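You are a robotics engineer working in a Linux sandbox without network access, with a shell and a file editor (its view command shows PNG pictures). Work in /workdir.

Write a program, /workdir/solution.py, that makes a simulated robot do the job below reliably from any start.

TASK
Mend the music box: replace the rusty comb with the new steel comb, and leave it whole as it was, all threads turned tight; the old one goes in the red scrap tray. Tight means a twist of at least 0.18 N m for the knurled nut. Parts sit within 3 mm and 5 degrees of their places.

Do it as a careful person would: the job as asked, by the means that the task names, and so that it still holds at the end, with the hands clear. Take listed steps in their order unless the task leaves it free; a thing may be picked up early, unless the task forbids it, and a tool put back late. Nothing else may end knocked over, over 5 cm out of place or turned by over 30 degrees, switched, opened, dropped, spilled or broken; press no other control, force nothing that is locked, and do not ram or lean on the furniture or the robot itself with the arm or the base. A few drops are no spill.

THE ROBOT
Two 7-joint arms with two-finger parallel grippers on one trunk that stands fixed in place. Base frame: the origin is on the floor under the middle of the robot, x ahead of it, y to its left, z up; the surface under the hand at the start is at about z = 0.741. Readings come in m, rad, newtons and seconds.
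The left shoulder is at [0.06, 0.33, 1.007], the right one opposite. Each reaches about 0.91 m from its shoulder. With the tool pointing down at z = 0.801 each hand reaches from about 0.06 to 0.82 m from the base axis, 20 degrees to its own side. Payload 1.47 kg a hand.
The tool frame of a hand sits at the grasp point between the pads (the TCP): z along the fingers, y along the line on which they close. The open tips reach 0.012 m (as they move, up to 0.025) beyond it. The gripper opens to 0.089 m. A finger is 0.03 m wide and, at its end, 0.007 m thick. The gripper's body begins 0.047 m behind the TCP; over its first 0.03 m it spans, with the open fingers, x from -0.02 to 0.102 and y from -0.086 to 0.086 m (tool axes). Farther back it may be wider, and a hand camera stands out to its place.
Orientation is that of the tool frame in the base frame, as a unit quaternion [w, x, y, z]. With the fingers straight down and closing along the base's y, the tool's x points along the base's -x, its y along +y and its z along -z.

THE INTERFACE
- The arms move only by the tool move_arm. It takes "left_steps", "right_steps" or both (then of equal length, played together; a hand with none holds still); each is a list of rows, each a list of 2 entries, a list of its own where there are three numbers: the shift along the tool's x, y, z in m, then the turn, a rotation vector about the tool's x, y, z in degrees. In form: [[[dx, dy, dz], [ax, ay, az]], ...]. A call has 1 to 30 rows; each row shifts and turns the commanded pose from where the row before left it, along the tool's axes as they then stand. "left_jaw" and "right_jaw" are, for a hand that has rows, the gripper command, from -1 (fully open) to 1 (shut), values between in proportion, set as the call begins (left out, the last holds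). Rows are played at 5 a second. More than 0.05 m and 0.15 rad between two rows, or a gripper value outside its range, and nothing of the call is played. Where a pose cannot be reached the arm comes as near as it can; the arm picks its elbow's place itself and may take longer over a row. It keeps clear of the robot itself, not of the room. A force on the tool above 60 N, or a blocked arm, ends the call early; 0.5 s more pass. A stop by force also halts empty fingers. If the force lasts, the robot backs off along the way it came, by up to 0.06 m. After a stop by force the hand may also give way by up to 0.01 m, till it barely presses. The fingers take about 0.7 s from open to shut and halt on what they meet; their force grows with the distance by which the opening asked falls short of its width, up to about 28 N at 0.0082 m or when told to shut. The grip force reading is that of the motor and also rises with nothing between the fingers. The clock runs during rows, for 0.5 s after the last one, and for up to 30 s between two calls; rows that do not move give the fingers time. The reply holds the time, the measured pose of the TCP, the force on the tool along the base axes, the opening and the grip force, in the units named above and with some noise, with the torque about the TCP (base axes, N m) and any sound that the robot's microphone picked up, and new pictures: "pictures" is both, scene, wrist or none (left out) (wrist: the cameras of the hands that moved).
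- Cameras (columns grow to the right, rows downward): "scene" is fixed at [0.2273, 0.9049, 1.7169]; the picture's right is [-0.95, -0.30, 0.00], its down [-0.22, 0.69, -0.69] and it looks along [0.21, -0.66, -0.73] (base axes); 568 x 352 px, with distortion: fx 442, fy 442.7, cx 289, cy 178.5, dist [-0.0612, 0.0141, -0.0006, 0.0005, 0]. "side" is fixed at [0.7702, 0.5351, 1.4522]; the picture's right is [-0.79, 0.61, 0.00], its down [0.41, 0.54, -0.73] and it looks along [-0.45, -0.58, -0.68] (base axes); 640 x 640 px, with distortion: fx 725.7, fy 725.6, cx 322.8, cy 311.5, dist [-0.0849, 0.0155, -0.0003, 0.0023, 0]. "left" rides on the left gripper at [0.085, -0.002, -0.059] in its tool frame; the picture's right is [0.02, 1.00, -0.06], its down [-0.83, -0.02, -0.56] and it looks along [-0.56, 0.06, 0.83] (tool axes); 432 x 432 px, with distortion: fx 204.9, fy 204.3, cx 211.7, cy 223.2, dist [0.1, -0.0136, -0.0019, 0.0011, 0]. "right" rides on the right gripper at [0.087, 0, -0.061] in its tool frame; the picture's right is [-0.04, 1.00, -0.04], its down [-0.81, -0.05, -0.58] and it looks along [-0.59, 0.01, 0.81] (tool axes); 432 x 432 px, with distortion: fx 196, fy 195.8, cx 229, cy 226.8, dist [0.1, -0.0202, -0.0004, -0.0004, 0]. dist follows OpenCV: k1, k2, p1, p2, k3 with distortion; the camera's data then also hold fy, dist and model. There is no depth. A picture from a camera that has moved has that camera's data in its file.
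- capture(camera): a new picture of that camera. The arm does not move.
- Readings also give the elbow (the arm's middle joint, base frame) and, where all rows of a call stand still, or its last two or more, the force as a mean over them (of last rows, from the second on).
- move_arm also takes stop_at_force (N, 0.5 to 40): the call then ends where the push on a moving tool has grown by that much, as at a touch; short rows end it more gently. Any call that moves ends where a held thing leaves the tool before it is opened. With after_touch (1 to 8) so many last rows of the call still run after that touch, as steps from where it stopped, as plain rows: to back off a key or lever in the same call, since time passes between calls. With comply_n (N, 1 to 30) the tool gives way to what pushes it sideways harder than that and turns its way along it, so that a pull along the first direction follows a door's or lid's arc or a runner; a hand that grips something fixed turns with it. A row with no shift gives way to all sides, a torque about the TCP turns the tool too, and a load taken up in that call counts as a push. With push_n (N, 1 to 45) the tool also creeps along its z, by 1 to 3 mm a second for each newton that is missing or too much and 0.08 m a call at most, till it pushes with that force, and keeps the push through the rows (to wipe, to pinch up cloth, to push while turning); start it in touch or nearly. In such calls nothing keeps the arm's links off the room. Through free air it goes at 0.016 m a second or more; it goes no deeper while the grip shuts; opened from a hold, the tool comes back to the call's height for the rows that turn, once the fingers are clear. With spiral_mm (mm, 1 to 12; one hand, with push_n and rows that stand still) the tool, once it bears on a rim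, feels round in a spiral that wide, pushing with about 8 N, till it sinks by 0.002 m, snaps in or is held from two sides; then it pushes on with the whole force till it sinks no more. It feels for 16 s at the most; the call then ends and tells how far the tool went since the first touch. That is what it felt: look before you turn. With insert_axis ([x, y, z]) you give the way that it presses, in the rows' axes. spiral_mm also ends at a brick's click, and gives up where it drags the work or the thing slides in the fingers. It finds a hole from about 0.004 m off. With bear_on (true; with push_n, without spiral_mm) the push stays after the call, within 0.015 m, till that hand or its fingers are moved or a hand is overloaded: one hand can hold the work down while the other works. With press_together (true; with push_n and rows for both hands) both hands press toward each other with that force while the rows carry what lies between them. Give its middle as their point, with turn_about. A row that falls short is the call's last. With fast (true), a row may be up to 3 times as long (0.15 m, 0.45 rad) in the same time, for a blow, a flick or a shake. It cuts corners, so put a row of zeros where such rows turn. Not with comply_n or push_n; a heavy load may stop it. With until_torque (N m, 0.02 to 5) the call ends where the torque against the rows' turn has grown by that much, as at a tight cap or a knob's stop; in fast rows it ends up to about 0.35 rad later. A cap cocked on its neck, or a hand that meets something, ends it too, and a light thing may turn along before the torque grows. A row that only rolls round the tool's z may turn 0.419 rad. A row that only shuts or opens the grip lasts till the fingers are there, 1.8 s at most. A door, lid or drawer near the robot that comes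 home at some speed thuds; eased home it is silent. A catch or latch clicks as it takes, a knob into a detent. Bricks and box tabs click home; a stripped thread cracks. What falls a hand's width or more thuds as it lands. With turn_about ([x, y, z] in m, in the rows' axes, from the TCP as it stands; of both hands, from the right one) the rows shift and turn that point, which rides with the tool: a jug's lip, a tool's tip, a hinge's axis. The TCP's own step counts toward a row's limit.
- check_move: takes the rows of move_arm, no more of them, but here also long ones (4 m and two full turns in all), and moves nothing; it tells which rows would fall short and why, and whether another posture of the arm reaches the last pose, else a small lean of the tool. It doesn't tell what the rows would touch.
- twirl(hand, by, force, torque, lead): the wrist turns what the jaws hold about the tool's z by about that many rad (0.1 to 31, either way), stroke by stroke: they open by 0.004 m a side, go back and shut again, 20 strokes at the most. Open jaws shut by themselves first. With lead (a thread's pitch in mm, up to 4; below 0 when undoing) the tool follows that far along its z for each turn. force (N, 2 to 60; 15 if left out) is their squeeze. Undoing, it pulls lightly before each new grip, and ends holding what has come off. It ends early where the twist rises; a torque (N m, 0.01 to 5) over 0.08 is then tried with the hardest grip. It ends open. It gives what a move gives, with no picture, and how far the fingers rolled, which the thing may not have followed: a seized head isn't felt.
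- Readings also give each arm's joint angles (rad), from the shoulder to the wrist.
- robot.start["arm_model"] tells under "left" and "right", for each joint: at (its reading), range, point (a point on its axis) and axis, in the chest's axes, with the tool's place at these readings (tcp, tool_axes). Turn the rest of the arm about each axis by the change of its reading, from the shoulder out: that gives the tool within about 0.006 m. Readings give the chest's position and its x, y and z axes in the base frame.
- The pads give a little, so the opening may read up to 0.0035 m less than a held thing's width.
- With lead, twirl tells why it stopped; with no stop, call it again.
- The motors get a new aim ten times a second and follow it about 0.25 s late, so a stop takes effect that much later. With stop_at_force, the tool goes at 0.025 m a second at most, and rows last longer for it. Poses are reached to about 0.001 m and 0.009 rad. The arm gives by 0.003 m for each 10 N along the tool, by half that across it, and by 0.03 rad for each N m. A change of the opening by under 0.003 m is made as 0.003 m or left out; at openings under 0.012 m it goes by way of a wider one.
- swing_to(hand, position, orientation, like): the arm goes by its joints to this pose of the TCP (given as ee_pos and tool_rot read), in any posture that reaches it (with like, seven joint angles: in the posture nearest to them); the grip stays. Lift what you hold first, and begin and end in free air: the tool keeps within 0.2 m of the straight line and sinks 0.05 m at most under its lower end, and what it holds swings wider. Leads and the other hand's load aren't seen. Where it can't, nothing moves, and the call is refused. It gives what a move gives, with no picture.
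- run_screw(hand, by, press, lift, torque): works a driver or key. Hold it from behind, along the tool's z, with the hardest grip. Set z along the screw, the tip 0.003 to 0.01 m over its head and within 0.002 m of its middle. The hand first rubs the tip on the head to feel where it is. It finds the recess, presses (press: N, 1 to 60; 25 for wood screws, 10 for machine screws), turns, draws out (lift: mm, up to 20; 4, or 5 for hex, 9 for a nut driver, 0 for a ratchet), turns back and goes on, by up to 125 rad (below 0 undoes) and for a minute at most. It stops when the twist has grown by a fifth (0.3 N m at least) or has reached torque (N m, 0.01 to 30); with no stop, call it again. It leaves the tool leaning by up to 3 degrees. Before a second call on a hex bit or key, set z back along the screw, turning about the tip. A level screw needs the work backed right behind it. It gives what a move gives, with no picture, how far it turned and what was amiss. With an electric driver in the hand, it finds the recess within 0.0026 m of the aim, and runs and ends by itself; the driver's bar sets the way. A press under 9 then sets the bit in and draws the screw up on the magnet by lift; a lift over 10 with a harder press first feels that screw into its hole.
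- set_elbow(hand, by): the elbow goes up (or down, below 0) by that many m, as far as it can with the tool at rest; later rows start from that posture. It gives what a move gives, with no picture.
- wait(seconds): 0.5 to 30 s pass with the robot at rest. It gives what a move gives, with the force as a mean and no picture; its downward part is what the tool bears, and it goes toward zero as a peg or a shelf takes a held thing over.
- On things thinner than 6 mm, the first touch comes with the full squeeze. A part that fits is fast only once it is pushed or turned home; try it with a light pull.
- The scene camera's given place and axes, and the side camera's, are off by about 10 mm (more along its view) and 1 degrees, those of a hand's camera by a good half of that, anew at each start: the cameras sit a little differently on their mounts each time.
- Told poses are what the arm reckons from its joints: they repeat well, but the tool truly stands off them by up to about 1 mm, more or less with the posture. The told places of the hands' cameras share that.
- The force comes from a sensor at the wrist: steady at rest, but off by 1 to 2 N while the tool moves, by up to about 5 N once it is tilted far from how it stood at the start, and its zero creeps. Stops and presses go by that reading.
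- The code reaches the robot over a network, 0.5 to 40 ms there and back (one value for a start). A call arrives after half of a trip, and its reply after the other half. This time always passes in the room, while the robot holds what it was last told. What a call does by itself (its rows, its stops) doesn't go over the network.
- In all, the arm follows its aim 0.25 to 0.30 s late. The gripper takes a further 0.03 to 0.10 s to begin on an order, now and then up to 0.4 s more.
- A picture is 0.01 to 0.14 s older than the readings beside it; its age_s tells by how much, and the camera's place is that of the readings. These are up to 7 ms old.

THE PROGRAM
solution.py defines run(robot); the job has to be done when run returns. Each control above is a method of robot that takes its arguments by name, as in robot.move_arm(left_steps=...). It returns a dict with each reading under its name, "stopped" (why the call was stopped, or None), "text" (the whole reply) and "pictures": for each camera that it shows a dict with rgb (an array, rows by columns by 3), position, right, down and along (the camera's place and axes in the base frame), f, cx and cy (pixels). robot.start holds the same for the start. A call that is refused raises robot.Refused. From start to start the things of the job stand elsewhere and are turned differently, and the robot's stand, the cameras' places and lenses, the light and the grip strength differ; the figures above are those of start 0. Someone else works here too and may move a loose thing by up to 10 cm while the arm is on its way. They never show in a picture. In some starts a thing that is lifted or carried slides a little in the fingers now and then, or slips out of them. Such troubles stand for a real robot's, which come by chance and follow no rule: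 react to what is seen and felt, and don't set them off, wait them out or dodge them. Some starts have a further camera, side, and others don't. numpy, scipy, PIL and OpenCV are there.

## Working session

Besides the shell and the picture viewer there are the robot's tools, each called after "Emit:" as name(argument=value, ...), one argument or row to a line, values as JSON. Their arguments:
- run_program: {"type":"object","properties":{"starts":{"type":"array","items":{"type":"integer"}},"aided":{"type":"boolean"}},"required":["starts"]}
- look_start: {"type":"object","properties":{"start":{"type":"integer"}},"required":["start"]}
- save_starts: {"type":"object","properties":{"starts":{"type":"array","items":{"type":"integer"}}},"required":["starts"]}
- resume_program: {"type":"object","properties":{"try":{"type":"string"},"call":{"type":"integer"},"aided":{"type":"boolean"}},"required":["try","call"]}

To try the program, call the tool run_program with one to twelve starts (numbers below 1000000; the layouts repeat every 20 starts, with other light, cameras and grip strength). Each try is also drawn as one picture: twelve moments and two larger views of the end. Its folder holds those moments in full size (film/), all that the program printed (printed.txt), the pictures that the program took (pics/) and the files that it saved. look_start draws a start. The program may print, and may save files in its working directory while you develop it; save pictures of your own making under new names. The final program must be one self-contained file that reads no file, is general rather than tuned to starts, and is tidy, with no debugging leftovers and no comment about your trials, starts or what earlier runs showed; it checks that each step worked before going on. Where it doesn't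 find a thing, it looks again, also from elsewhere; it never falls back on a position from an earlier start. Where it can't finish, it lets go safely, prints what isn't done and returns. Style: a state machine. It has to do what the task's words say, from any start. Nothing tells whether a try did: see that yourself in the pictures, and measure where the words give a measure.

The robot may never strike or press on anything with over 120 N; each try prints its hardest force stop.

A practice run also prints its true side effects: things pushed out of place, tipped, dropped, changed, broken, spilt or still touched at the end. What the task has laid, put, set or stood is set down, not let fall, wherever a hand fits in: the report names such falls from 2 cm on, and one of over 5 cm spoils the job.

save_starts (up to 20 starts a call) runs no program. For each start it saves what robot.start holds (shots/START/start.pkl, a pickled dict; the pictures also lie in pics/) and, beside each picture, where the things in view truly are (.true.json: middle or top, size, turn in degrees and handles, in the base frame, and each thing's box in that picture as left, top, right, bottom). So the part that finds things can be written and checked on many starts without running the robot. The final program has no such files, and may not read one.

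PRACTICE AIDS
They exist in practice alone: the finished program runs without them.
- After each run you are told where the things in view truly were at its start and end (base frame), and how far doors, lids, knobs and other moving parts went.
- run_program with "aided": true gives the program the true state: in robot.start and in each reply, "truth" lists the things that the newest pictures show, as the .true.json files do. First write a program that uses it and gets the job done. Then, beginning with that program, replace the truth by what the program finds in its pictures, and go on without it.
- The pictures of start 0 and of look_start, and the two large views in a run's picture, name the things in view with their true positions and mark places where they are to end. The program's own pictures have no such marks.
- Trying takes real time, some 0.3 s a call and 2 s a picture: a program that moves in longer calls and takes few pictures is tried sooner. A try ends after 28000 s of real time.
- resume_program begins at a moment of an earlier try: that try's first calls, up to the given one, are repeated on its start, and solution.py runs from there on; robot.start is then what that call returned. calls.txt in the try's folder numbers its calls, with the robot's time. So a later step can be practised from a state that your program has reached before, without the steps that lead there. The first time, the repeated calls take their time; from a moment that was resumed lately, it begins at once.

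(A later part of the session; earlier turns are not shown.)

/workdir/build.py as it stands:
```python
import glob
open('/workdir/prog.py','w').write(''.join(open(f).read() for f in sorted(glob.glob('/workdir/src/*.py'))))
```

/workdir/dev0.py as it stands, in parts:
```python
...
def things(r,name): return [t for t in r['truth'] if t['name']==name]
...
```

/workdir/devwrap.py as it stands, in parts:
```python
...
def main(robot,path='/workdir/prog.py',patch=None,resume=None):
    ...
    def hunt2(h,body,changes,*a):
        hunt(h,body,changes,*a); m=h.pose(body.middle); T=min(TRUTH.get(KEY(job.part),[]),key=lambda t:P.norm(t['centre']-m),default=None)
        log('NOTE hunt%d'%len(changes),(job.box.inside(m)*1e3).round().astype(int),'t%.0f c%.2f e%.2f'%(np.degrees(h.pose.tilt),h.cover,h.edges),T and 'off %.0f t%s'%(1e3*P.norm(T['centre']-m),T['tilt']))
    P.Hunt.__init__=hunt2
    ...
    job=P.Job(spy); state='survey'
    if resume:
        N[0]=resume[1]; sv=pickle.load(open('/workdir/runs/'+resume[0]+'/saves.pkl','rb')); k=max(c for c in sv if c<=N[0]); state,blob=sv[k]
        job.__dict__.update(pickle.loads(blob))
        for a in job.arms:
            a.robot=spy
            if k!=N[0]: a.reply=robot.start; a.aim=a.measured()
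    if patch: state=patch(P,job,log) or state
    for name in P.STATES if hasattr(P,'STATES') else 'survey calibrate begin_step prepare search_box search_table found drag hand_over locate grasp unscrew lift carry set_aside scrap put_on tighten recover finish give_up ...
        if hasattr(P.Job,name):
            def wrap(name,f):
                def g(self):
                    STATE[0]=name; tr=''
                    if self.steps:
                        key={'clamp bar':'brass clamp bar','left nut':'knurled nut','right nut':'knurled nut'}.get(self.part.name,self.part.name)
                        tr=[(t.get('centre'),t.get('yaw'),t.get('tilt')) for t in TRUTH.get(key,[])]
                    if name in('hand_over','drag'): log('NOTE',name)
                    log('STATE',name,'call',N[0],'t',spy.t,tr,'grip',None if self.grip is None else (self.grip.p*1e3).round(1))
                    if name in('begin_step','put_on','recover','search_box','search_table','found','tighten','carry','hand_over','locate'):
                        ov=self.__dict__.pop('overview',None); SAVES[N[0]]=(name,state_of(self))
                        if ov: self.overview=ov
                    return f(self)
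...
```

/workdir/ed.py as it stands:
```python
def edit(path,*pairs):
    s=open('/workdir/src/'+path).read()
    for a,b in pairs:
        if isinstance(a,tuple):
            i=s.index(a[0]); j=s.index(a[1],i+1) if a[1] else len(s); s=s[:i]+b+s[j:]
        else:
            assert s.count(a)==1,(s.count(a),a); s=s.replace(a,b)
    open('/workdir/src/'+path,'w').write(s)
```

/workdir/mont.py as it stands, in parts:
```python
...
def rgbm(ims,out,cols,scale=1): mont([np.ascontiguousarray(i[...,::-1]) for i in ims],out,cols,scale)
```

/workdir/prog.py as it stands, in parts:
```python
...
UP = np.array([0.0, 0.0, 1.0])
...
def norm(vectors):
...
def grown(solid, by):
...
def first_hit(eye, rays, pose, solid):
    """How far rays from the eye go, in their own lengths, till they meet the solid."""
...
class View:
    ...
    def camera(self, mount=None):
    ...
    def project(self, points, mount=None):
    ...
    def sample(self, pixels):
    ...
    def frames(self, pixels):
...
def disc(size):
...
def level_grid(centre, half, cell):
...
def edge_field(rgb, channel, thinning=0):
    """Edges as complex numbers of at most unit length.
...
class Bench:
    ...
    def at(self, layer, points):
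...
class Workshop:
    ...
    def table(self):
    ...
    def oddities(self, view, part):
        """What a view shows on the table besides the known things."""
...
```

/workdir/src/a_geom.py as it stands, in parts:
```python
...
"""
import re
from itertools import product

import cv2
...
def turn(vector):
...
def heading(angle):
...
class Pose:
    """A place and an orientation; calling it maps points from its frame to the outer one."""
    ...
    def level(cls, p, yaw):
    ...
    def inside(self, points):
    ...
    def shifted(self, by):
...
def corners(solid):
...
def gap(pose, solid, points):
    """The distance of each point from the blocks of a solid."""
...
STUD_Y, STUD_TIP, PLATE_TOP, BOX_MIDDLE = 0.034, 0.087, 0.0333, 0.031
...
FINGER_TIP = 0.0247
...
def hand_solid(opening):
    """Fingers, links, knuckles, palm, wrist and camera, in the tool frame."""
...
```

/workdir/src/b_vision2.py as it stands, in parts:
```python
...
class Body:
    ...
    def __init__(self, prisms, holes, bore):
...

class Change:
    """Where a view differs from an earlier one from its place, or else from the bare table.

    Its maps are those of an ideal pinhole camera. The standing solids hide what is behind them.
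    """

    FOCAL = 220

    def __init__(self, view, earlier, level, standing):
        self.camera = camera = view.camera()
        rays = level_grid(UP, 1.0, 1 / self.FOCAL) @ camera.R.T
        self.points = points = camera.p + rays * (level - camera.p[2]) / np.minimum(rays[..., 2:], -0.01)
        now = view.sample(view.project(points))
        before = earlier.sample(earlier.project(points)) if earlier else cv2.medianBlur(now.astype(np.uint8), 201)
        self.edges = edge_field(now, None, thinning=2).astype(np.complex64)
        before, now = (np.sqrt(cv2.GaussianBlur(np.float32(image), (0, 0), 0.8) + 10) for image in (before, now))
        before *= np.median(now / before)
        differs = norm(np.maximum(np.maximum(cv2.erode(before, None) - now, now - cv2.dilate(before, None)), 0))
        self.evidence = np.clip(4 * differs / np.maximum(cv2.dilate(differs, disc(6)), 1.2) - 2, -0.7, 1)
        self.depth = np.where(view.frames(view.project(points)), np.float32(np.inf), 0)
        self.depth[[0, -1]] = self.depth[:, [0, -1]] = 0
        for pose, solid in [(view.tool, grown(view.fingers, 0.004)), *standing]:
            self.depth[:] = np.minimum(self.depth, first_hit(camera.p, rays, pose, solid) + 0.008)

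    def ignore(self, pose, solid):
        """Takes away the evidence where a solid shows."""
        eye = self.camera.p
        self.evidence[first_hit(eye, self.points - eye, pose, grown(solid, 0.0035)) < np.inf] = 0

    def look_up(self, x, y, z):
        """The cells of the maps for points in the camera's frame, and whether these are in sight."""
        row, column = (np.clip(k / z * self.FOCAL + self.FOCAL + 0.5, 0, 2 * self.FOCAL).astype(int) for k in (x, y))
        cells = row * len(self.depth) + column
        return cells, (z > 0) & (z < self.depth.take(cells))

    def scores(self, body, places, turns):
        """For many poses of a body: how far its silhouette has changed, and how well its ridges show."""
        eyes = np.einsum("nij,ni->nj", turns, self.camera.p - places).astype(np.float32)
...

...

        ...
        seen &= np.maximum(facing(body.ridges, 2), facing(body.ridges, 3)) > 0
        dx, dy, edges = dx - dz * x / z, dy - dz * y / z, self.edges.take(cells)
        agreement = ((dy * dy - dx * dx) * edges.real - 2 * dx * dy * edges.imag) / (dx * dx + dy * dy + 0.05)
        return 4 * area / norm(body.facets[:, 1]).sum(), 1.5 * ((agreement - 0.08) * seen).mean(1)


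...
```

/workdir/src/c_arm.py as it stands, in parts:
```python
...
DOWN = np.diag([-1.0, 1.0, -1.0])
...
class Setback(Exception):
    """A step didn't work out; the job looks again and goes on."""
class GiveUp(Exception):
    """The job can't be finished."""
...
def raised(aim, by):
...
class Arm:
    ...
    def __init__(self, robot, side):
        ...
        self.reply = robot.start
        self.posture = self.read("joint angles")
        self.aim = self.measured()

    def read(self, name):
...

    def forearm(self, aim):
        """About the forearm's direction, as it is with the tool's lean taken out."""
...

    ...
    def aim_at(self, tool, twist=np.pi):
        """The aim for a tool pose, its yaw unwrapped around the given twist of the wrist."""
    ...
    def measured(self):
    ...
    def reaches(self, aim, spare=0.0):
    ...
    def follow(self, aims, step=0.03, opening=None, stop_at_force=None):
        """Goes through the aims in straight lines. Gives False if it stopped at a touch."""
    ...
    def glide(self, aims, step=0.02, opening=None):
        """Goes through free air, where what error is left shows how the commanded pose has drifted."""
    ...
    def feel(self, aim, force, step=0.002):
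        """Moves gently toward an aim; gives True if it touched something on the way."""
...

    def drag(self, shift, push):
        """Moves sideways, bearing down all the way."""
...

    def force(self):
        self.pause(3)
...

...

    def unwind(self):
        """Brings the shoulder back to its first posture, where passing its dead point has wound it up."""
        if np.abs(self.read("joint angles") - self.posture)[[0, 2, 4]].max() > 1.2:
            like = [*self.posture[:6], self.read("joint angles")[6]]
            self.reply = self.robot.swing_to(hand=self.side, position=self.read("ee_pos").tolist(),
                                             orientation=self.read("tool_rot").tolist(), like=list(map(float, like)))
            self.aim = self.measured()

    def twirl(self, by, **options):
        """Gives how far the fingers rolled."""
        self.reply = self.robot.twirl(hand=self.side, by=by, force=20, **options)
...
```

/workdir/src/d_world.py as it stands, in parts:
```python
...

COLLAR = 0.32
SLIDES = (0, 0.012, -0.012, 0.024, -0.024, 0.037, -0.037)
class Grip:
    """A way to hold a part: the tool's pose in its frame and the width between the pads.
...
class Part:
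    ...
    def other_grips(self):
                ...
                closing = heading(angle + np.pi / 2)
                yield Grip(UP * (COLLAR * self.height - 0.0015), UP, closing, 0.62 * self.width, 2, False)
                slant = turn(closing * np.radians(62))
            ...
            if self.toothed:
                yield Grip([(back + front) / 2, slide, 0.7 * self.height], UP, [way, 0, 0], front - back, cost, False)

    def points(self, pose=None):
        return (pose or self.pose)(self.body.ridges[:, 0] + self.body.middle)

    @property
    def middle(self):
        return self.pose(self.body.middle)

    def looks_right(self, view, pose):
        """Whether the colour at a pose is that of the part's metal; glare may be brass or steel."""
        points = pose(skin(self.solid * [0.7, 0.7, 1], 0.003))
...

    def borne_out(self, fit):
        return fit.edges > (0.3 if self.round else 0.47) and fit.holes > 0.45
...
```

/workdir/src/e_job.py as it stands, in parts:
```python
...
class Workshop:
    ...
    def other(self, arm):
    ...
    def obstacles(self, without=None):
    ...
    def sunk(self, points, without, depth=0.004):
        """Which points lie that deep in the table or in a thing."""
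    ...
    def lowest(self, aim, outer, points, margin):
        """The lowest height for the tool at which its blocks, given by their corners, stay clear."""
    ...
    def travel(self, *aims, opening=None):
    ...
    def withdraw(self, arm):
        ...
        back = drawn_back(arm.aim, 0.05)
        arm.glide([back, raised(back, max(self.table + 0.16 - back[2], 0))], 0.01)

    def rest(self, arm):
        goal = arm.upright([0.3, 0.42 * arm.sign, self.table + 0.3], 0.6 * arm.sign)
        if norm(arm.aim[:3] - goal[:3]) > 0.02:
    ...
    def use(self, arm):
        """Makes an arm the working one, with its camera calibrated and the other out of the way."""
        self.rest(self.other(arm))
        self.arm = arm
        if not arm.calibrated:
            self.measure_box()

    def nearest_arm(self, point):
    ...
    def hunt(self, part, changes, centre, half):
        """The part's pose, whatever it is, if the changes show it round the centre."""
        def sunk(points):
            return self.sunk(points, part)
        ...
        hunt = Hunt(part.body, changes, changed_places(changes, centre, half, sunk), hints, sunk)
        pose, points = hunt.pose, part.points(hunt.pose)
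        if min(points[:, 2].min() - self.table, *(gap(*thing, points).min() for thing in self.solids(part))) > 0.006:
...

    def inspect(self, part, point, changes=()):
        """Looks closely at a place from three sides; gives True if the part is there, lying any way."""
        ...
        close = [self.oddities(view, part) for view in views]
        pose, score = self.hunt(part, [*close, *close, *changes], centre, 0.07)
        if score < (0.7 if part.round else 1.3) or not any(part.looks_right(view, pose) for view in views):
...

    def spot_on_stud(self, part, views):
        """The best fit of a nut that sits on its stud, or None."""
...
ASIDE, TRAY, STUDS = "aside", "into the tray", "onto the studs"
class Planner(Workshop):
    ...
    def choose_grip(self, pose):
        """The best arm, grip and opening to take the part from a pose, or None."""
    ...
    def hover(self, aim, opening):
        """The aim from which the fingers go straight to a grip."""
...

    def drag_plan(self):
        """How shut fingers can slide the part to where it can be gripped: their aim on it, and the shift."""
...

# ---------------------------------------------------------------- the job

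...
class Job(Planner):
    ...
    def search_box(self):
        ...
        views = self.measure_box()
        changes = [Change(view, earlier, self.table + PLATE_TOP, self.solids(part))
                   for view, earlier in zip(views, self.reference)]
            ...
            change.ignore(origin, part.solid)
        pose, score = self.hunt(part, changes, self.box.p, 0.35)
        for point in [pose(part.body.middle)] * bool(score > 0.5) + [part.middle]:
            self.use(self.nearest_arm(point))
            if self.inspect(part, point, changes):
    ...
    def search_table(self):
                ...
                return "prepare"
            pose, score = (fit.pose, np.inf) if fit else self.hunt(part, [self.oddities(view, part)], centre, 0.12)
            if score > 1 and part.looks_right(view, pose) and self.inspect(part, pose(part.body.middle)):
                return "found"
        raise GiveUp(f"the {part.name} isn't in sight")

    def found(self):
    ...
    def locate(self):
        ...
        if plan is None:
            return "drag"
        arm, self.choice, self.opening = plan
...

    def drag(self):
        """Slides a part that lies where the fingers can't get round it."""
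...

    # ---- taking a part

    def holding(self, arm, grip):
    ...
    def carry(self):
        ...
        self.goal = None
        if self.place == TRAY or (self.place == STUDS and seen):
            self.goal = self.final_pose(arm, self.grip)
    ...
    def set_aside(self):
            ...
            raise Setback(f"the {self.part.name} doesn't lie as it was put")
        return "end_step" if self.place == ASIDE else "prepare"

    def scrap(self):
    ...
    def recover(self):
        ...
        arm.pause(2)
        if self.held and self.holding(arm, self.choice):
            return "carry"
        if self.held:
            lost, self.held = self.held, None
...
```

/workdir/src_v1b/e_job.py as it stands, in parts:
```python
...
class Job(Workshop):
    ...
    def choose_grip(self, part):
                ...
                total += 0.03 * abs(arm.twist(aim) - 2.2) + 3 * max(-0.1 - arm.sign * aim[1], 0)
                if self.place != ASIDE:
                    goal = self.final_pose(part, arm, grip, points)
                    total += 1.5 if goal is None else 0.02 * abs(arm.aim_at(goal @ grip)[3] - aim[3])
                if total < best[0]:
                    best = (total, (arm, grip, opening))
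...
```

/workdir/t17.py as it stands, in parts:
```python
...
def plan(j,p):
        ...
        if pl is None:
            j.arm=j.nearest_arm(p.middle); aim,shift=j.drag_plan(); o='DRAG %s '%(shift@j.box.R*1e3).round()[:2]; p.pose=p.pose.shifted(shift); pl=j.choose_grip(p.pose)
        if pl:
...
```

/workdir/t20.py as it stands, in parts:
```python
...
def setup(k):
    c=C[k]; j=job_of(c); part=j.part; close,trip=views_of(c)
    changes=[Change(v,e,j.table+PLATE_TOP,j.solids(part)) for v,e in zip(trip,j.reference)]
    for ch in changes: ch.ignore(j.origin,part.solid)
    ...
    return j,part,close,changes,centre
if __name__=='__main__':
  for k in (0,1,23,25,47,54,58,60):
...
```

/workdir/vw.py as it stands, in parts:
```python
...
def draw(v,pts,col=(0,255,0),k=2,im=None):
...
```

```bash
cd /workdir && python3 - <<'E'
from ed import edit
edit('d_world.py',('COLLAR = 0.32','COLLAR = 0.35'),('COLLAR * self.height - 0.0015','COLLAR * self.height - 0.002'))
E
python3 build.py; cat > t21.py <<'E'
from t20 import *
ims=[]
for k in map(int,sys.argv[1:]):
    j,part,close,changes,centre=setup(k); v=close[1]; o=j.oddities(v,part)
    im=v.sample(v.project(o.points)).astype(np.uint8); e=np.uint8(np.clip(o.evidence*(o.depth>0.1)*127+128,0,255))
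    im=np.ascontiguousarray(im.transpose(1,0,2)); cv2.putText(im,str(k),(2,24),0,.9,(255,255,255),2)
    ims+=[cv2.resize(x,(300,300),interpolation=cv2.INTER_AREA) for x in (im,np.dstack([e.T]*3))]
rgbm(ims,'v/a.png',4,1)
E
python3 t21.py 7 8 12 38 40 57 65 49 2>&1 | grep -v Warn
```

```text
(no output)
```

View /workdir/v/a.png

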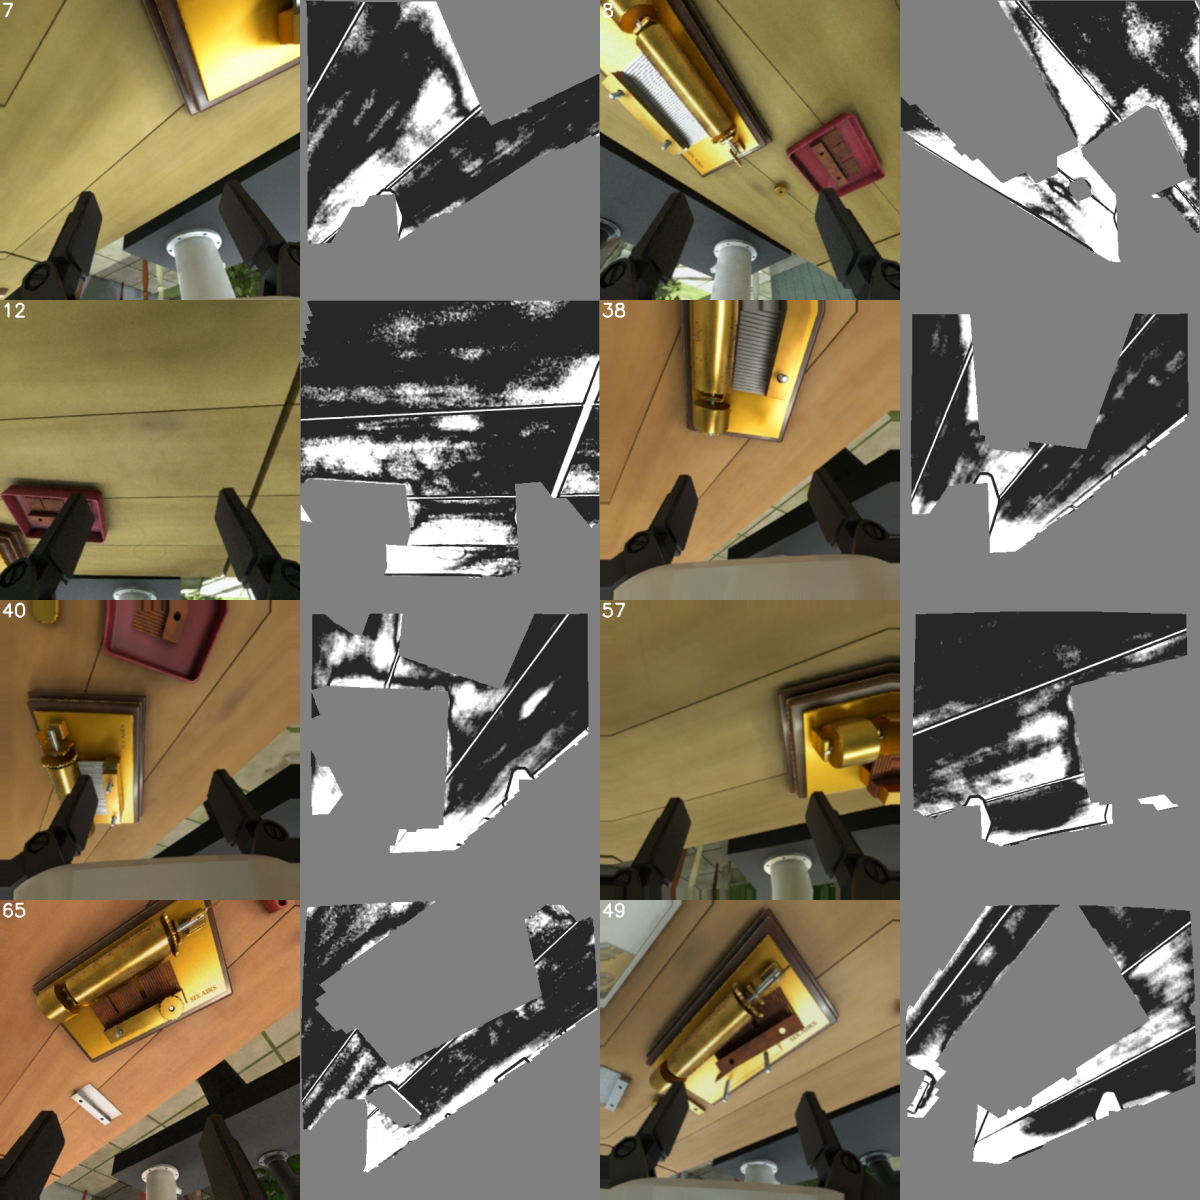

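```bash
cd /workdir && python3 - <<'E'
from ed import edit
edit('b_vision2.py',
('''        before *= np.median(now / before)
''','''        before *= np.median(now / before) if earlier else np.clip(norm(now) / norm(before), 0.8, 1.12)[..., None]
'''),
('cv2.medianBlur(now.astype(np.uint8), 201)','cv2.medianBlur(now.astype(np.uint8), 151)'),
('''        row, column = (np.clip(k / z * self.FOCAL + self.FOCAL + 0.5, 0, 2 * self.FOCAL).astype(int) for k in (x, y))
''','''        gain = self.FOCAL / np.maximum(z, 1e-3)
        row, column = (np.clip(k * gain + self.FOCAL + 0.5, 0, 2 * self.FOCAL).astype(int) for k in (x, y))
'''),
('''        dx, dy, edges = dx - dz * x / z, dy - dz * y / z, self.edges.take(cells)
''','''        dz /= np.maximum(z, 1e-3)
        dx, dy, edges = dx - dz * x, dy - dz * y, self.edges.take(cells)
'''))
E
python3 build.py; python3 t21.py 7 8 1 40 23 53 4 26 2>&1 | grep -v Warn
```

```text
(no output)
```

View /workdir/v/a.png

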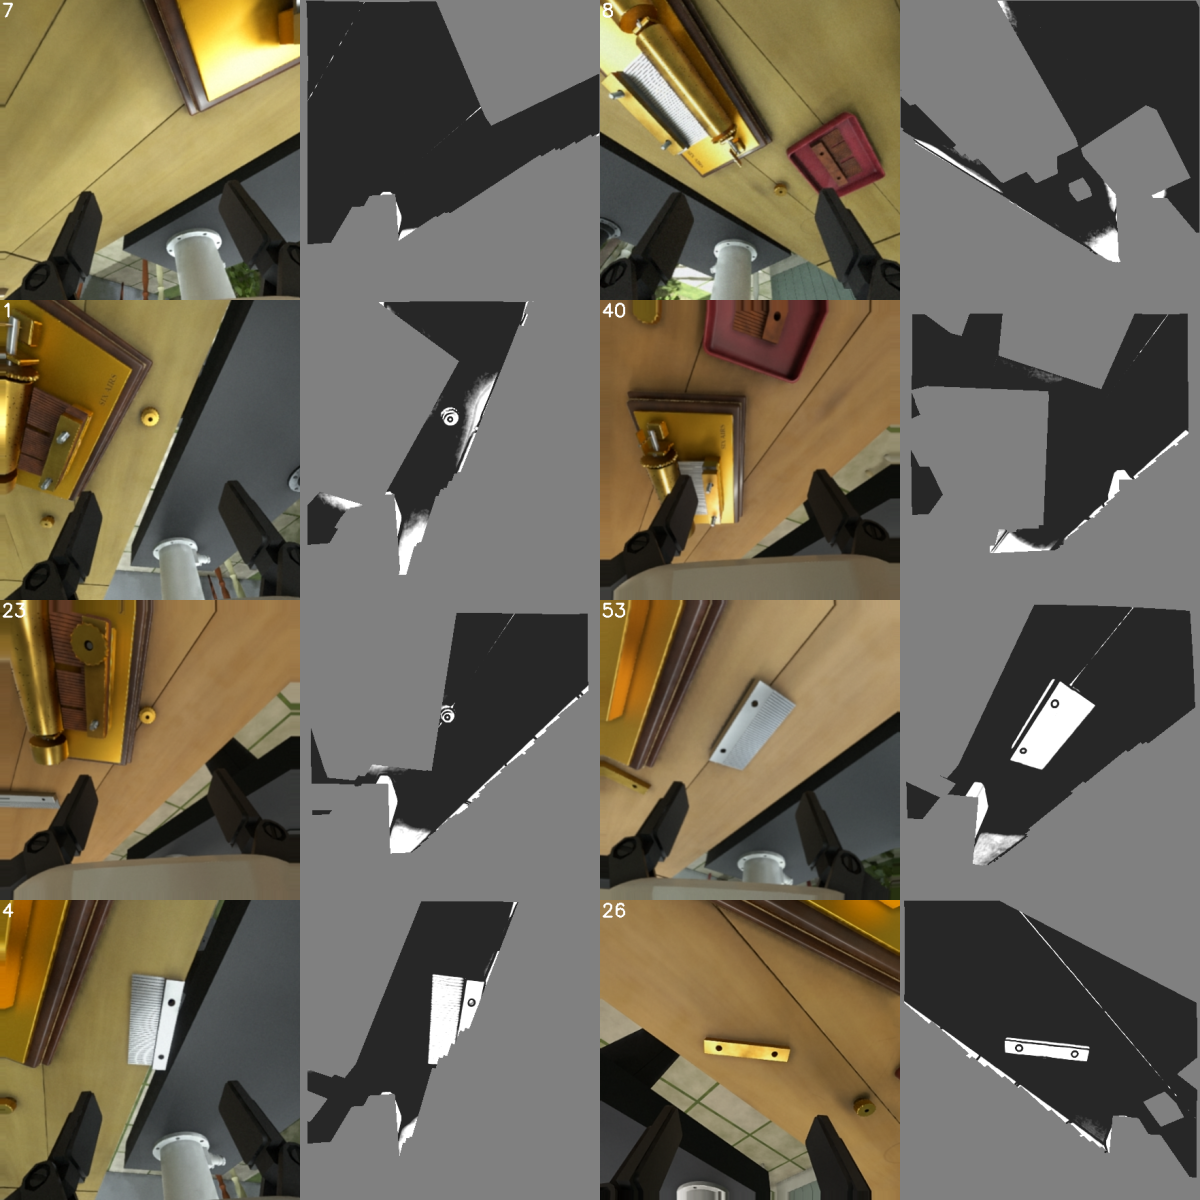

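```bash
cd /workdir && cat ed.py && python3 - <<'E'
from ed import edit
edit('b_vision2.py',
(('''    def __init__(self, view, earlier, level, standing):''','''    def ignore(self'''),
'''    def __init__(self, view, level, standing, earlier=None, bench=None):
        self.camera = camera = view.camera()
        rays = level_grid(UP, 1.0, 1 / self.FOCAL) @ camera.R.T
        self.points = points = camera.p + rays * (level - camera.p[2]) / np.minimum(rays[..., 2:], -0.01)
        self.depth = np.where(view.frames(view.project(points)), np.float32(np.inf), 0)
        self.depth[[0, -1]] = self.depth[:, [0, -1]] = 0
        for pose, solid in [(view.tool, grown(view.fingers, 0.004)), *standing]:
            self.depth[:] = np.minimum(self.depth, first_hit(camera.p, rays, pose, solid) + 0.008)
        now = view.sample(view.project(points))
        self.edges = edge_field(now, None, thinning=2).astype(np.complex64)
        if earlier:
            now, before = toned(now), toned(earlier.sample(earlier.project(points)))
            self.evidence = unlikeness(now, before * np.median(now / before))
        else:
            top = (self.depth == np.inf) & ~bench.at(bench.beyond, points)
            bare = np.where(top[..., None], now, np.median(now[top | ~top.any()], 0))
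            now, bare = toned(now), toned(cv2.medianBlur(np.uint8(bare), 151))
            self.evidence = top * unlikeness(now, bare * np.clip(norm(now) / norm(bare), 0.8, 1.12)[..., None])

'''),
('''class Change:
    """Where a view differs from an earlier one from its place, or else from the bare table.
''','''def toned(rgb):
    return np.sqrt(cv2.GaussianBlur(np.float32(rgb), (0, 0), 0.8) + 10)


def unlikeness(now, before):
    """Up to 1 where two toned pictures differ, and below 0 where they don't."""
    differs = norm(np.maximum(np.maximum(cv2.erode(before, None) - now, now - cv2.dilate(before, None)), 0))
    return np.clip(4 * differs / np.maximum(cv2.dilate(differs, disc(6)), 1.2) - 2, -0.7, 1)


class Change:
    """Where a view differs from an earlier one from its place, or else from the bench's bare top.
'''))
E
grep -n "def ignore" -B3 -A3 src/b_vision2.py; cat mock.py | head -60
```

```text
def edit(path,*pairs):
    s=open('/workdir/src/'+path).read()
    for a,b in pairs:
        if isinstance(a,tuple):
            i=s.index(a[0]); j=s.index(a[1],i+1) if a[1] else len(s); s=s[:i]+b+s[j:]
        else:
            assert s.count(a)==1,(s.count(a),a); s=s.replace(a,b)
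    open('/workdir/src/'+path,'w').write(s)
86-            now, bare = toned(now), toned(cv2.medianBlur(np.uint8(bare), 151))
87-            self.evidence = top * unlikeness(now, bare * np.clip(norm(now) / norm(bare), 0.8, 1.12)[..., None])
88-
89:    def ignore(self, pose, solid):
90-        """Takes away the evidence where a solid shows."""
91-        eye = self.camera.p
92-        self.evidence[first_hit(eye, self.points - eye, pose, grown(solid, 0.0035)) < np.inf] = 0
"""offline planner tests: builds a v2 Job from survey data + truth"""
import pickle,sys,time,json,os,numpy as np,cv2
from prog import *
np.set_printoptions(precision=3,suppress=True,linewidth=200)
SV={l:(ds,t) for l,ds,t in pickle.load(open('/workdir/sv.pkl','rb'))}
class Rob:
    Refused=ValueError
    def __init__(s,n): s.start=pickle.load(open(f'/workdir/shots/{n%20}/start.pkl','rb'))
def mk(d): return View(d['pic'],PLAIN_MOUNT.copy(),Pose(d['p'],d['R']),d['w'])
def job_for(label):
    n=int(label.split('start')[1].split('.')[0]); ds,t=SV[label]; j=Job(Rob(n)); V=[mk(d) for d in ds]
    s=j.scale=t['size'][0]/.26; z=t['foot_top_z'][0]
    j.box=Pose.level([*t['centre'][:2],z],np.radians(t['yaw']+90))@Pose((-BOX_MIDDLE*s,0,0))
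    j.tray,_=find_tray(V,np.array([.45,0,z]),(.3,.6),[(j.box,BOX_SOLID*s)]); j.tray.refit(V)
    nuts = [make_nut("left nut", s, STUD_Y), make_nut("right nut", s, -STUD_Y)]
    bar, old, new = make_bar(s), make_comb("rusty comb", "rust", s), make_comb("steel comb", "steel", s)
    j.parts=[*nuts,bar,old,new]
    for p in j.parts[:4]: p.on_studs=True
    j.place_box(j.box); j.bench=Bench(V,z,j.solids()); new.pose=j.spot_steel_comb(V)
    j.arm=j.fitter=j.nearest_arm(j.box.p)
    j.steps = [(nuts[0], ASIDE), (nuts[1], ASIDE), (bar, ASIDE), (old, TRAY),(new, STUDS), (bar, STUDS), (nuts[0], STUDS), (nuts[1], STUDS)]
    for a in j.arms: a.reply=dict(a.reply)
    return j
def put(arm,aim,w):
    arm.aim=aim; T=tool_pose(aim); x,y,z,q=Rotation.from_matrix(T.R).as_quat()
    arm.reply.update({arm.side+'_ee_pos':T.p,arm.side+'_tool_rot':[q,x,y,z],arm.side+'_grip_width':w})
LABELS=[l for l in SV if l.endswith('.0')]
```

```bash
cd /workdir && python3 - <<'E'
from ed import edit
edit('a_geom.py',('import re\n','import re\nfrom contextlib import suppress\n'))
edit('c_arm.py',
('''        self.posture = self.read("joint angles")\n''',''),
(('    def drag(self, shift, push):','    def force(self):'),''),
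('''    def forearm(self, aim):''','''    @property
    def wound(self):
        """Whether the elbow has drifted so far round that the shoulder may come to its end."""
        return abs(self.read("joint angles")[2]) > 1.3

    def forearm(self, aim):'''),
(('    def unwind(self):','    def twirl('),'''    def unwind(self):
        """Brings the elbow back up, and the shoulder to the middle of its range."""
        self.reply = self.robot.set_elbow(hand=self.side, by=0.3)
        if self.wound:
            like = self.read("joint angles") * [0, 0, 0, 1, 0, 1, 1]
            self.reply = self.robot.swing_to(hand=self.side, position=self.read("ee_pos").tolist(),
                                             orientation=self.read("tool_rot").tolist(), like=like.tolist())
        self.aim = self.measured()

'''))
edit('d_world.py',
('''                yield Grip([(back + front) / 2, slide, 0.7 * self.height], UP, [way, 0, 0], front - back, cost, False)
''','''                yield Grip([(back + front) / 2, slide, 0.7 * self.height], UP, [way, 0, 0], front - back, cost, False)
                rocked = Pose([-back, slide, self.height], turn([0, np.arctan2(0.75 * self.height, front + back), 0]))
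                yield Grip(rocked([(front + 3 * back) / 2, 0, 0]), rocked.R[:, 2], way * rocked.R[:, 0],
                           front - back, cost, False)
'''))
edit('e_job.py',
('''        arm.glide([back, raised(back, max(self.table + 0.16 - back[2], 0))], 0.01)
''','''        with suppress(Setback):
            arm.glide([back, raised(back, max(self.table + 0.16 - back[2], 0))], 0.01)
'''),
('self.table + 0.3], 0.6 * arm.sign)','self.table + 0.3], 0.9 * arm.sign)'),
('''        self.rest(self.other(arm))
        self.arm = arm
''','''        self.rest(self.other(arm))
        if arm.wound:
            self.rest(arm)
        self.arm = arm
'''),
(('''        """The part's pose, whatever it is, if the changes''','        def sunk(points):'),
'''        """The part's pose, whatever it is, as the changes show it round the centre; none floats in the air."""
'''),
(('''        pose, points = hunt.pose, part.points(hunt.pose)''','    def inspect('),
'''        points = part.points(hunt.pose)
        if min(points[:, 2].min() - self.table, *(gap(*thing, points).min() for thing in self.solids(part))) > 0.006:
            hunt.cover = hunt.edges = 0
        if hunt.pose.tilt > np.pi / 2 and not (part.round or part.toothed):
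            hunt.pose = hunt.pose @ Pose(UP * part.height, turn([0, np.pi, 0]))
        return hunt

    def oddities(self, view, part):
        """What a view shows on the table besides the known things."""
        solids = self.solids(part)
        change = Change(view, self.table, solids, bench=self.bench)
        for pose, solid in solids:
            change.ignore(pose, solid)
        return change

'''),
(('''        pose, score = self.hunt(part, [*close, *close, *changes], centre, 0.07)''','    def spot_on_stud('),
'''        hunt = self.hunt(part, [*close, *close, *changes], centre, 0.07)
        if not part.shows_in(hunt, views):
            return False
        sinking = part.points(hunt.pose)[:, 2].min() - self.table
        part.pose, part.sure = hunt.pose.shifted(-UP * sinking * (sinking < 0.003)), True
        return True

'''),
(('    def drag_plan(self):','# ---------------------------------------------------------------- the job'),
'''    def pusher(self, yaw, length):
        """The aim from which shut fingers push the part so far along a heading, or None if they find no room."""
        part, arm = self.part, self.arm
        points, outer = self.obstacles(part), corners(hand_solid(0))
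        line = Pose.level(part.middle * [1, 1, 0], yaw)
        own = line.inside(part.points())
        own = own[np.abs(own[:, 1]) < 0.017]
        tail = own[own[:, 0] < own[:, 0].min() + 0.008]
        for quarter in (1, 3, 0, 2):
            start = line((tail[:, 0].min() - (0.013 if quarter % 2 else 0.019), 0, part.middle[2] + FINGER_TIP))
            aim = arm.aim_at(Pose.level(start, yaw + quarter * np.pi / 2) @ Pose(R=DOWN))
            path = np.linspace(aim, aim + np.r_[heading(yaw) * length, 0, 0, 0], 12)
            aim[2] = max(self.lowest(stage, outer, points, 0.003) for stage in path)
            if aim[2] - FINGER_TIP < tail[:, 2].max() - 0.004 and arm.reaches(aim):
                return aim
        return None

    def push_plan(self):
        """The shortest push after which the part can be gripped: where the fingers start and end."""
        part = self.part
        own = part.points()
        wedged = self.sunk(own, part, 0.002).sum() + 3
        yaws = (self.box if part.round else part.pose).yaw + np.radians(range(0, 360, 45))
        for length in np.arange(0.03, 0.18, 0.01):
            yaws = [yaw for yaw in yaws if self.sunk(own + heading(yaw) * length, part, 0.002).sum() <= wedged]
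            for yaw in yaws:
                aim = self.pusher(yaw, length)
                if aim is not None and self.choose_grip(part.pose.shifted(heading(yaw) * (length - 0.02))):
                    return aim, aim + np.r_[heading(yaw) * length, 0, 0, 0]
        raise GiveUp(f"the {part.name} can't be reached")


'''),
('''Change(view, earlier, self.table + PLATE_TOP, self.solids(part))''','''Change(view, self.table + PLATE_TOP, self.solids(part), earlier)'''),
('''        pose, score = self.hunt(part, changes, self.box.p, 0.35)
        for point in [pose(part.body.middle)] * bool(score > 0.5) + [part.middle]:
''','''        hunt = self.hunt(part, changes, self.box.p, 0.35)
        for point in [hunt.pose(part.body.middle)] * bool(hunt.edges > 0.03) + [part.middle]:
'''),
('''            pose, score = (fit.pose, np.inf) if fit else self.hunt(part, [self.oddities(view, part)], centre, 0.12)
            if score > 1 and part.looks_right(view, pose) and self.inspect(part, pose(part.body.middle)):
''','''            lead = fit or self.hunt(part, [self.oddities(view, part)], centre, 0.14)
            if (fit or lead.cover > 0.2 and part.shows_in(lead, [view])) and self.inspect(part, lead.pose(part.body.middle)):
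'''),
('return "drag"','return "push"'),
(('    def drag(self):','    # ---- taking a part'),'''    def push(self):
        """Slides a part that lies where the fingers can't get round it."""
        part = self.part
        self.use(self.nearest_arm(part.middle))
        start, end = self.push_plan()
        self.travel(self.hover(start, 0), opening=0)
        part.sure, part.fallen = False, True
        if self.arm.feel(start, 3, 0.003):
            self.arm.follow([raised(self.arm.aim, 0.002)])
        self.arm.feel(np.r_[end[:2], self.arm.aim[2:]], 8, 0.003)
        raise Setback(f"the {part.name} had to be slid clear")

'''),
('''        if self.place == TRAY or (self.place == STUDS and seen):''','''        if self.place == STUDS and seen or self.place == TRAY and not (self.regrip and arm.wound):'''),
('''        return "end_step" if self.place == ASIDE else "prepare"
''','''        if self.place != ASIDE:
            raise Setback(f"the {self.part.name} has to be gripped afresh")
        return "end_step"
'''),
('''        if self.held and self.holding(arm, self.choice):
            return "carry"''','''        if self.held and self.holding(arm, self.choice):
            self.regrip |= arm.wound
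            return "carry"'''))
edit('d_world.py',
('''    def borne_out(self, fit):''','''    def shows_in(self, hunt, views):
        return hunt.edges > (0.09 if self.round else 0.22) and any(self.looks_right(view, hunt.pose) for view in views)

    def borne_out(self, fit):'''))
E
python3 build.py; sed -i "s/found drag hand_over/found push hand_over/; s/('hand_over','drag')/('hand_over','push')/" devwrap.py
sed -i 's/Change(v,e,j.table+PLATE_TOP,j.solids(part))/Change(v,j.table+PLATE_TOP,j.solids(part),e)/' t20.py
sed -i 's/aim,shift=j.drag_plan();/aim,end=j.push_plan(); shift=(end-aim)[:3];/' t17.py
cat > t22.py <<'E'
from t20 import *
def one(k):
    j,part,close,changes,centre=setup(k); odd=[j.oddities(v,part) for v in close]
    h=j.hunt(part,[*odd,*odd,*changes],centre,.07); mid=h.pose(part.body.middle)
    print(k,part.name.split()[1],(j.box.inside(mid)*1e3).round().astype(int).tolist(),'t%.0f c%.2f e%.2f'%(np.degrees(h.pose.tilt),h.cover,h.edges),'OK' if part.shows_in(h,close) else 'no',end='; ',flush=True)
    v=close[1]; r=part.body.ridges; pts=h.pose(r[:,0]+part.body.middle); vis=(((r[:,2:]@h.pose.R.T)*(v.camera().p-pts)[:,None]).sum(-1)>0).any(1)
    im=cv2.getRectSubPix(draw(v,pts[vis]),(230,230),tuple(map(float,np.clip(v.project(mid)*2,0,860)))); cv2.putText(im,str(k),(2,14),0,.5,(255,255,255),1); return im
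if __name__=='__main__':
    from multiprocessing import Pool
    with Pool(2) as p: R=p.map(one,list(map(int,sys.argv[1:])),1)
    rgbm(R,'v/a.png',6,1)
E
time OMP_NUM_THREADS=1 OPENBLAS_NUM_THREADS=1 python3 t22.py 0 1 2 3 5 6 7 8 12 23 27 36 37 38 39 40 42 43 46 49 50 53 54 55 57 60 63 65 2>&1 | sed 's/0\././g; s/, /,/g'
```

```text
1 nut [-76,-72,7] t180 c.44 e.22 OK; 0 nut [7,161,7] t0 c.49 e.18 OK; 2 bar [-21,94,39] t0 c.40 e.44 OK; 3 comb [14,-158,25] t20 c.51 e.34 OK; 5 bar [37,-158,22] t22 c.52 e.33 OK; 6 nut [30,47,50] t97 c-.22 e.11 OK; 7 nut [52,129,55] t90 c.00 e.00 no; 8 nut [23,-15,98] t132 c.00 e.00 no; 12 nut [451,-430,108] t90 c.00 e.00 no; 23 nut [-55,36,6] t180 c.40 e.20 OK; 27 comb [28,-55,46] t23 c.21 e.37 OK; 36 comb [-4,163,19] t16 c.86 e.44 OK; 37 bar [-113,-49,2] t0 c.93 e.43 OK; 38 nut [-15,93,35] t180 c.25 e.02 no; 39 nut [21,60,57] t96 c.11 e.08 no; 40 nut [45,-153,106] t90 c.00 e.00 no; 42 nut [-183,-133,81] t90 c.00 e.00 no; 43 nut [30,-3,67] t180 c.21 e.20 OK; 46 nut [31,99,47] t0 c.20 e.14 OK; 49 comb [33,-39,72] t142 c.02 e.18 no; 50 comb [31,-72,54] t24 c.23 e.38 OK; 53 comb [-132,12,3] t165 c1.11 e.47 OK; 54 nut [-80,-18,11] t56 c.48 e.20 OK; 55 nut [1,-17,84] t0 c.10 e.15 OK; 57 nut [130,142,136] t90 c.00 e.00 no; 60 nut [4,-67,44] t180 c.28 e.16 OK; 63 nut [-2,-77,43] t180 c.15 e.18 OK; 65 nut [0,-36,85] t0 c.25 e.10 OK; 
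real	1m58.480s
user	3m44.283s
sys	0m3.611s
```

View /workdir/v/a.png

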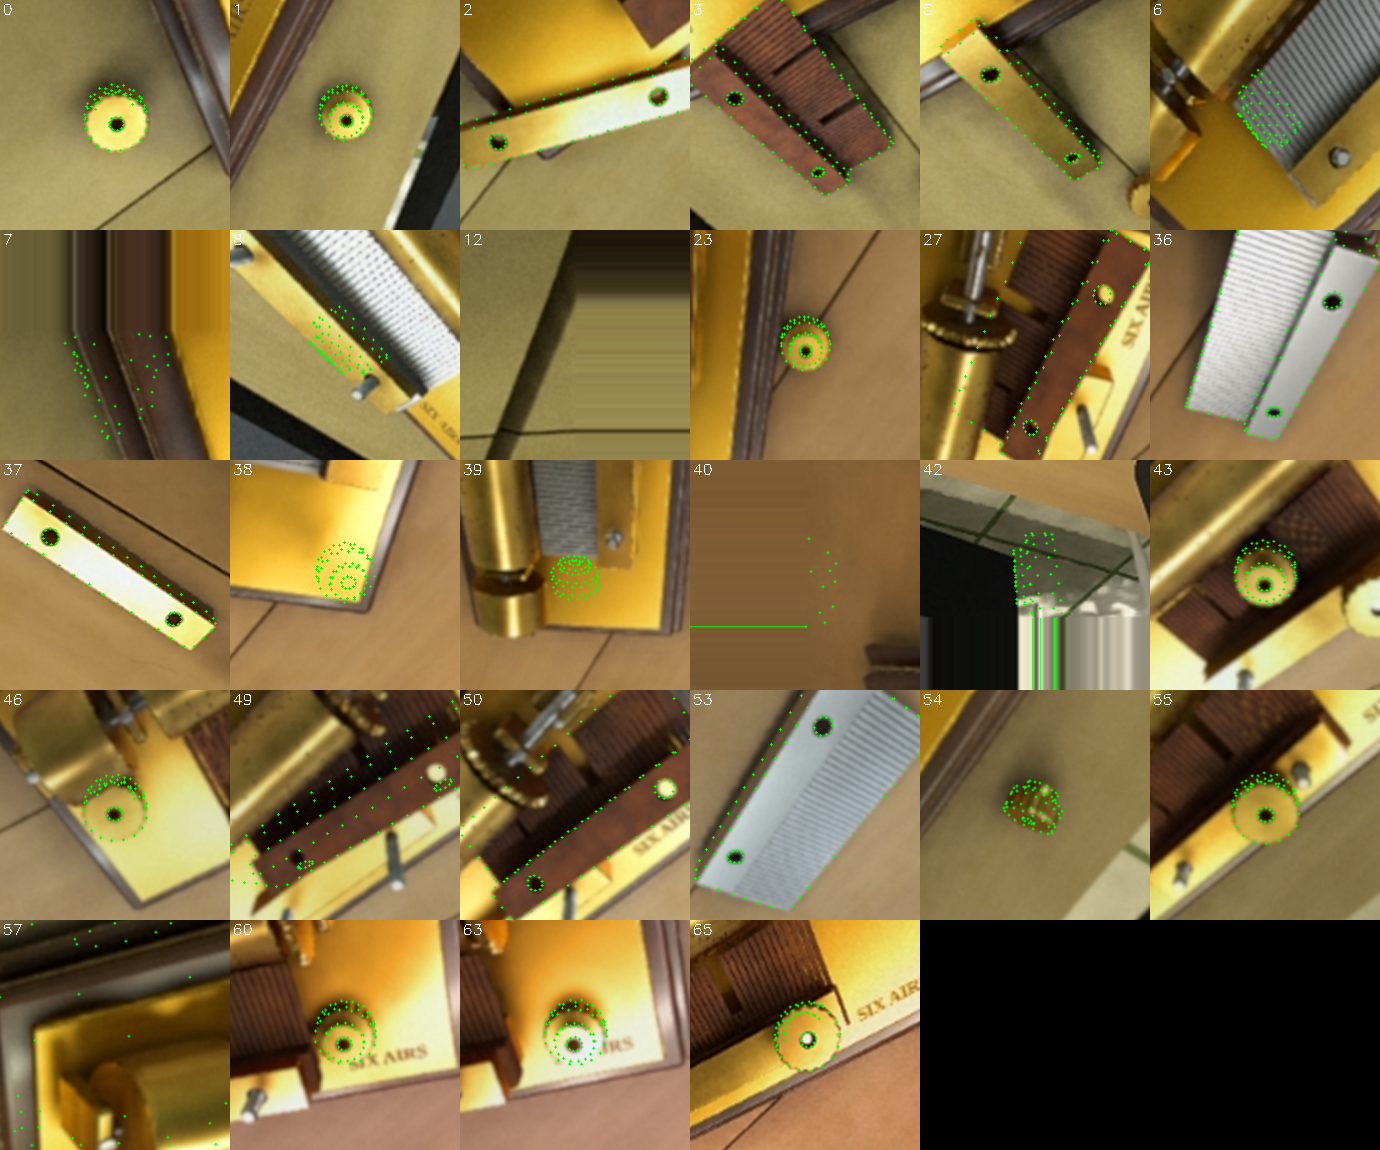

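```bash
cd /workdir && python3 - <<'E'
from ed import edit
edit('d_world.py',
('''        return hunt.edges > (0.09 if self.round else 0.22) and any(self.looks_right(view, hunt.pose) for view in views)''',
'''        return (hunt.cover > 0 and hunt.edges > (0.115 if self.round else 0.25)
                and any(self.looks_right(view, hunt.pose) for view in views))'''))
edit('e_job.py',
('''        if min(points[:, 2].min() - self.table, *(gap(*thing, points).min() for thing in self.solids(part))) > 0.006:
''','''        drop = min(points[:, 2].min() - self.table, *(gap(*thing, points).min() for thing in self.solids(part)))
        if drop > 0.006 or part.round and sunk(hunt.pose([part.body.middle])).any():
'''),
('''        raise GiveUp(f"the {part.name} isn't in sight")
''','''        part.fallen = True
        self.setbacks += 4
        raise Setback(f"the {part.name} isn't in sight")
'''))
E
python3 build.py; python3 t17.py 2>&1 | grep -E "DRAG|GIVEUP|Error|File" | sed 's/  */ /g'
cat > t23.py <<'E'
from t20 import *
from t17 import plan
def one(k):
    j,part,close,changes,centre=setup(k); odd=[j.oddities(v,part) for v in close]
    h=j.hunt(part,[*odd,*odd,*changes],centre,.07); s=part.points(h.pose)[:,2].min()-j.table; part.pose=h.pose.shifted(-UP*s*(s<.003))
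    print(k,part.name,(j.box.inside(part.middle)*1e3).round(),'t%.0f'%np.degrees(h.pose.tilt),plan(j,part),flush=True)
if __name__=='__main__':
    from multiprocessing import Pool
    with Pool(2) as p: R=p.map(one,list(map(int,sys.argv[1:])),1)
E
OMP_NUM_THREADS=1 OPENBLAS_NUM_THREADS=1 python3 t23.py 23 27 43 46 50 53 54 55 60 63
```

```text
15 left nu [-61 -35 10] t171 GIVEUP the left nut can't be reached 7s
30 rusty c [-52 -18 25] t51 DRAG [ -0. 170.] l c2.33 w13 lean39 room11 MEET c0.24 leans 47 47 tw 3.1 3.1 9s
40 rusty c [ 32 -28 56] t122 DRAG [ -5. -100.] r c1.88 w12 lean32 room29 MEET c0.15 leans 79 79 tw 3.1 3.1 4s
42 left nu [-212 194 13] t90 DRAG [-28. 28.] l c1.50 w28 lean28 room10 park 31 3s
45 rusty c [ 35 -27 54] t21 GIVEUP the rusty comb can't be reached 7s
27 rusty comb [ 28. -55.  46.] t23  GIVEUP the rusty comb can't be reached 3s
23 left nut [-55.  36.   8.] t180  GIVEUP the left nut can't be reached 6s
46 left nut [31. 99. 47.] t0 l c0.16 w28 lean0 room4 park 15 0s
43 left nut [30. -3. 67.] t180  GIVEUP the left nut can't be reached 4s
53 steel comb [-132.   12.    4.] t165 l c2.06 w55 lean1 room30 MEET c0.00 leans 83 83 tw 5.2 2.0 0s
50 rusty comb [ 31. -72.  54.] t24  GIVEUP the rusty comb can't be reached 4s
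55 right nut [  1. -17.  84.] t0 l c0.00 w27 lean0 room9 park 27 0s
54 left nut [-80. -18.  12.] t56 l c1.50 w27 lean8 room9 park 35 5s
63 right nut [ -2. -77.  43.] t180 l c2.00 w16 lean0 room8 MEET c0.34 leans 90 90 tw 2.9 3.1 1s
60 right nut [  4. -67.  44.] t180  GIVEUP the right nut can't be reached 5s
```

```bash
cd /workdir && python3 - <<'E'
from ed import edit
edit('e_job.py',
(('''        own = own[np.abs(own[:, 1]) < 0.017]''','''    def push_plan(self):'''),
'''        for offset, quarter in product((0, 0.004, -0.004, 0.008, -0.008, 0.012, -0.012), (1, 3, 0, 2)):
            wide, thick = (0.015, 0.008) if quarter % 2 else (0.008, 0.015)
            ahead = own[np.abs(own[:, 1] - offset) < wide]
            tail = ahead[ahead[:, 0] < ahead[:, 0].min(initial=0) + 0.008]
            if not len(tail):
                continue
            start = line((tail[:, 0].min() - thick - 0.004, offset, part.middle[2] + FINGER_TIP))
            aim = arm.aim_at(Pose.level(start, yaw + quarter * np.pi / 2) @ Pose(R=DOWN))
            if not arm.reaches(aim):
                continue
            path = np.linspace(aim, aim + np.r_[heading(yaw) * length, 0, 0, 0], int(length / 0.016) + 2)
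            aim[2] = max(self.lowest(stage, outer, points, 0.002) for stage in path)
            if aim[2] - FINGER_TIP < tail[:, 2].max() - 0.004:
                return aim
        return None

'''),
('''                aim = self.pusher(yaw, length)
                if aim is not None and self.choose_grip(part.pose.shifted(heading(yaw) * (length - 0.02))):
''','''                free = self.choose_grip(part.pose.shifted(heading(yaw) * (length - 0.02)))
                aim = self.pusher(yaw, length) if free else None
                if aim is not None:
'''))
E
python3 build.py; python3 t17.py 15 30 40 42 45 2>&1 | sed 's/  */ /g'; OMP_NUM_THREADS=1 OPENBLAS_NUM_THREADS=1 python3 t23.py 23 27 43 50 60
```

```text
15 left nu [-61 -35 10] t171 GIVEUP the left nut can't be reached 21s
30 rusty c [-52 -18 25] t51 DRAG [-85. 85.] l c2.18 w13 lean39 room15 MEET c0.00 leans 47 47 tw 3.1 3.1 6s
40 rusty c [ 32 -28 56] t122 DRAG [ -5. -100.] r c1.88 w12 lean32 room29 MEET c0.15 leans 79 79 tw 3.1 3.1 6s
42 left nu [-212 194 13] t90 DRAG [-28. 28.] l c1.50 w28 lean28 room10 park 31 3s
45 rusty c [ 35 -27 54] t21 DRAG [-12. -99.] r c0.48 w19 lean21 room13 park 21 12s
27 rusty comb [ 28. -55.  46.] t23 DRAG [-10. -59.] r c0.48 w17 lean23 room15 park 21 3s
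23 left nut [-55.  36.   8.] t180 DRAG [  0. 100.] l c2.00 w15 lean0 room9 MEET c0.32 leans 90 90 tw 3.7 3.1 9s
43 left nut [30. -3. 67.] t180 DRAG [ 0. 30.] l c2.00 w17 lean0 room1 MEET c0.36 leans 90 90 tw 1.0 3.7 2s
50 rusty comb [ 31. -72.  54.] t24 DRAG [ -5. -60.] r c0.48 w19 lean24 room14 park 13 4s
60 right nut [  4. -67.  44.] t180  GIVEUP the right nut can't be reached 20s
```

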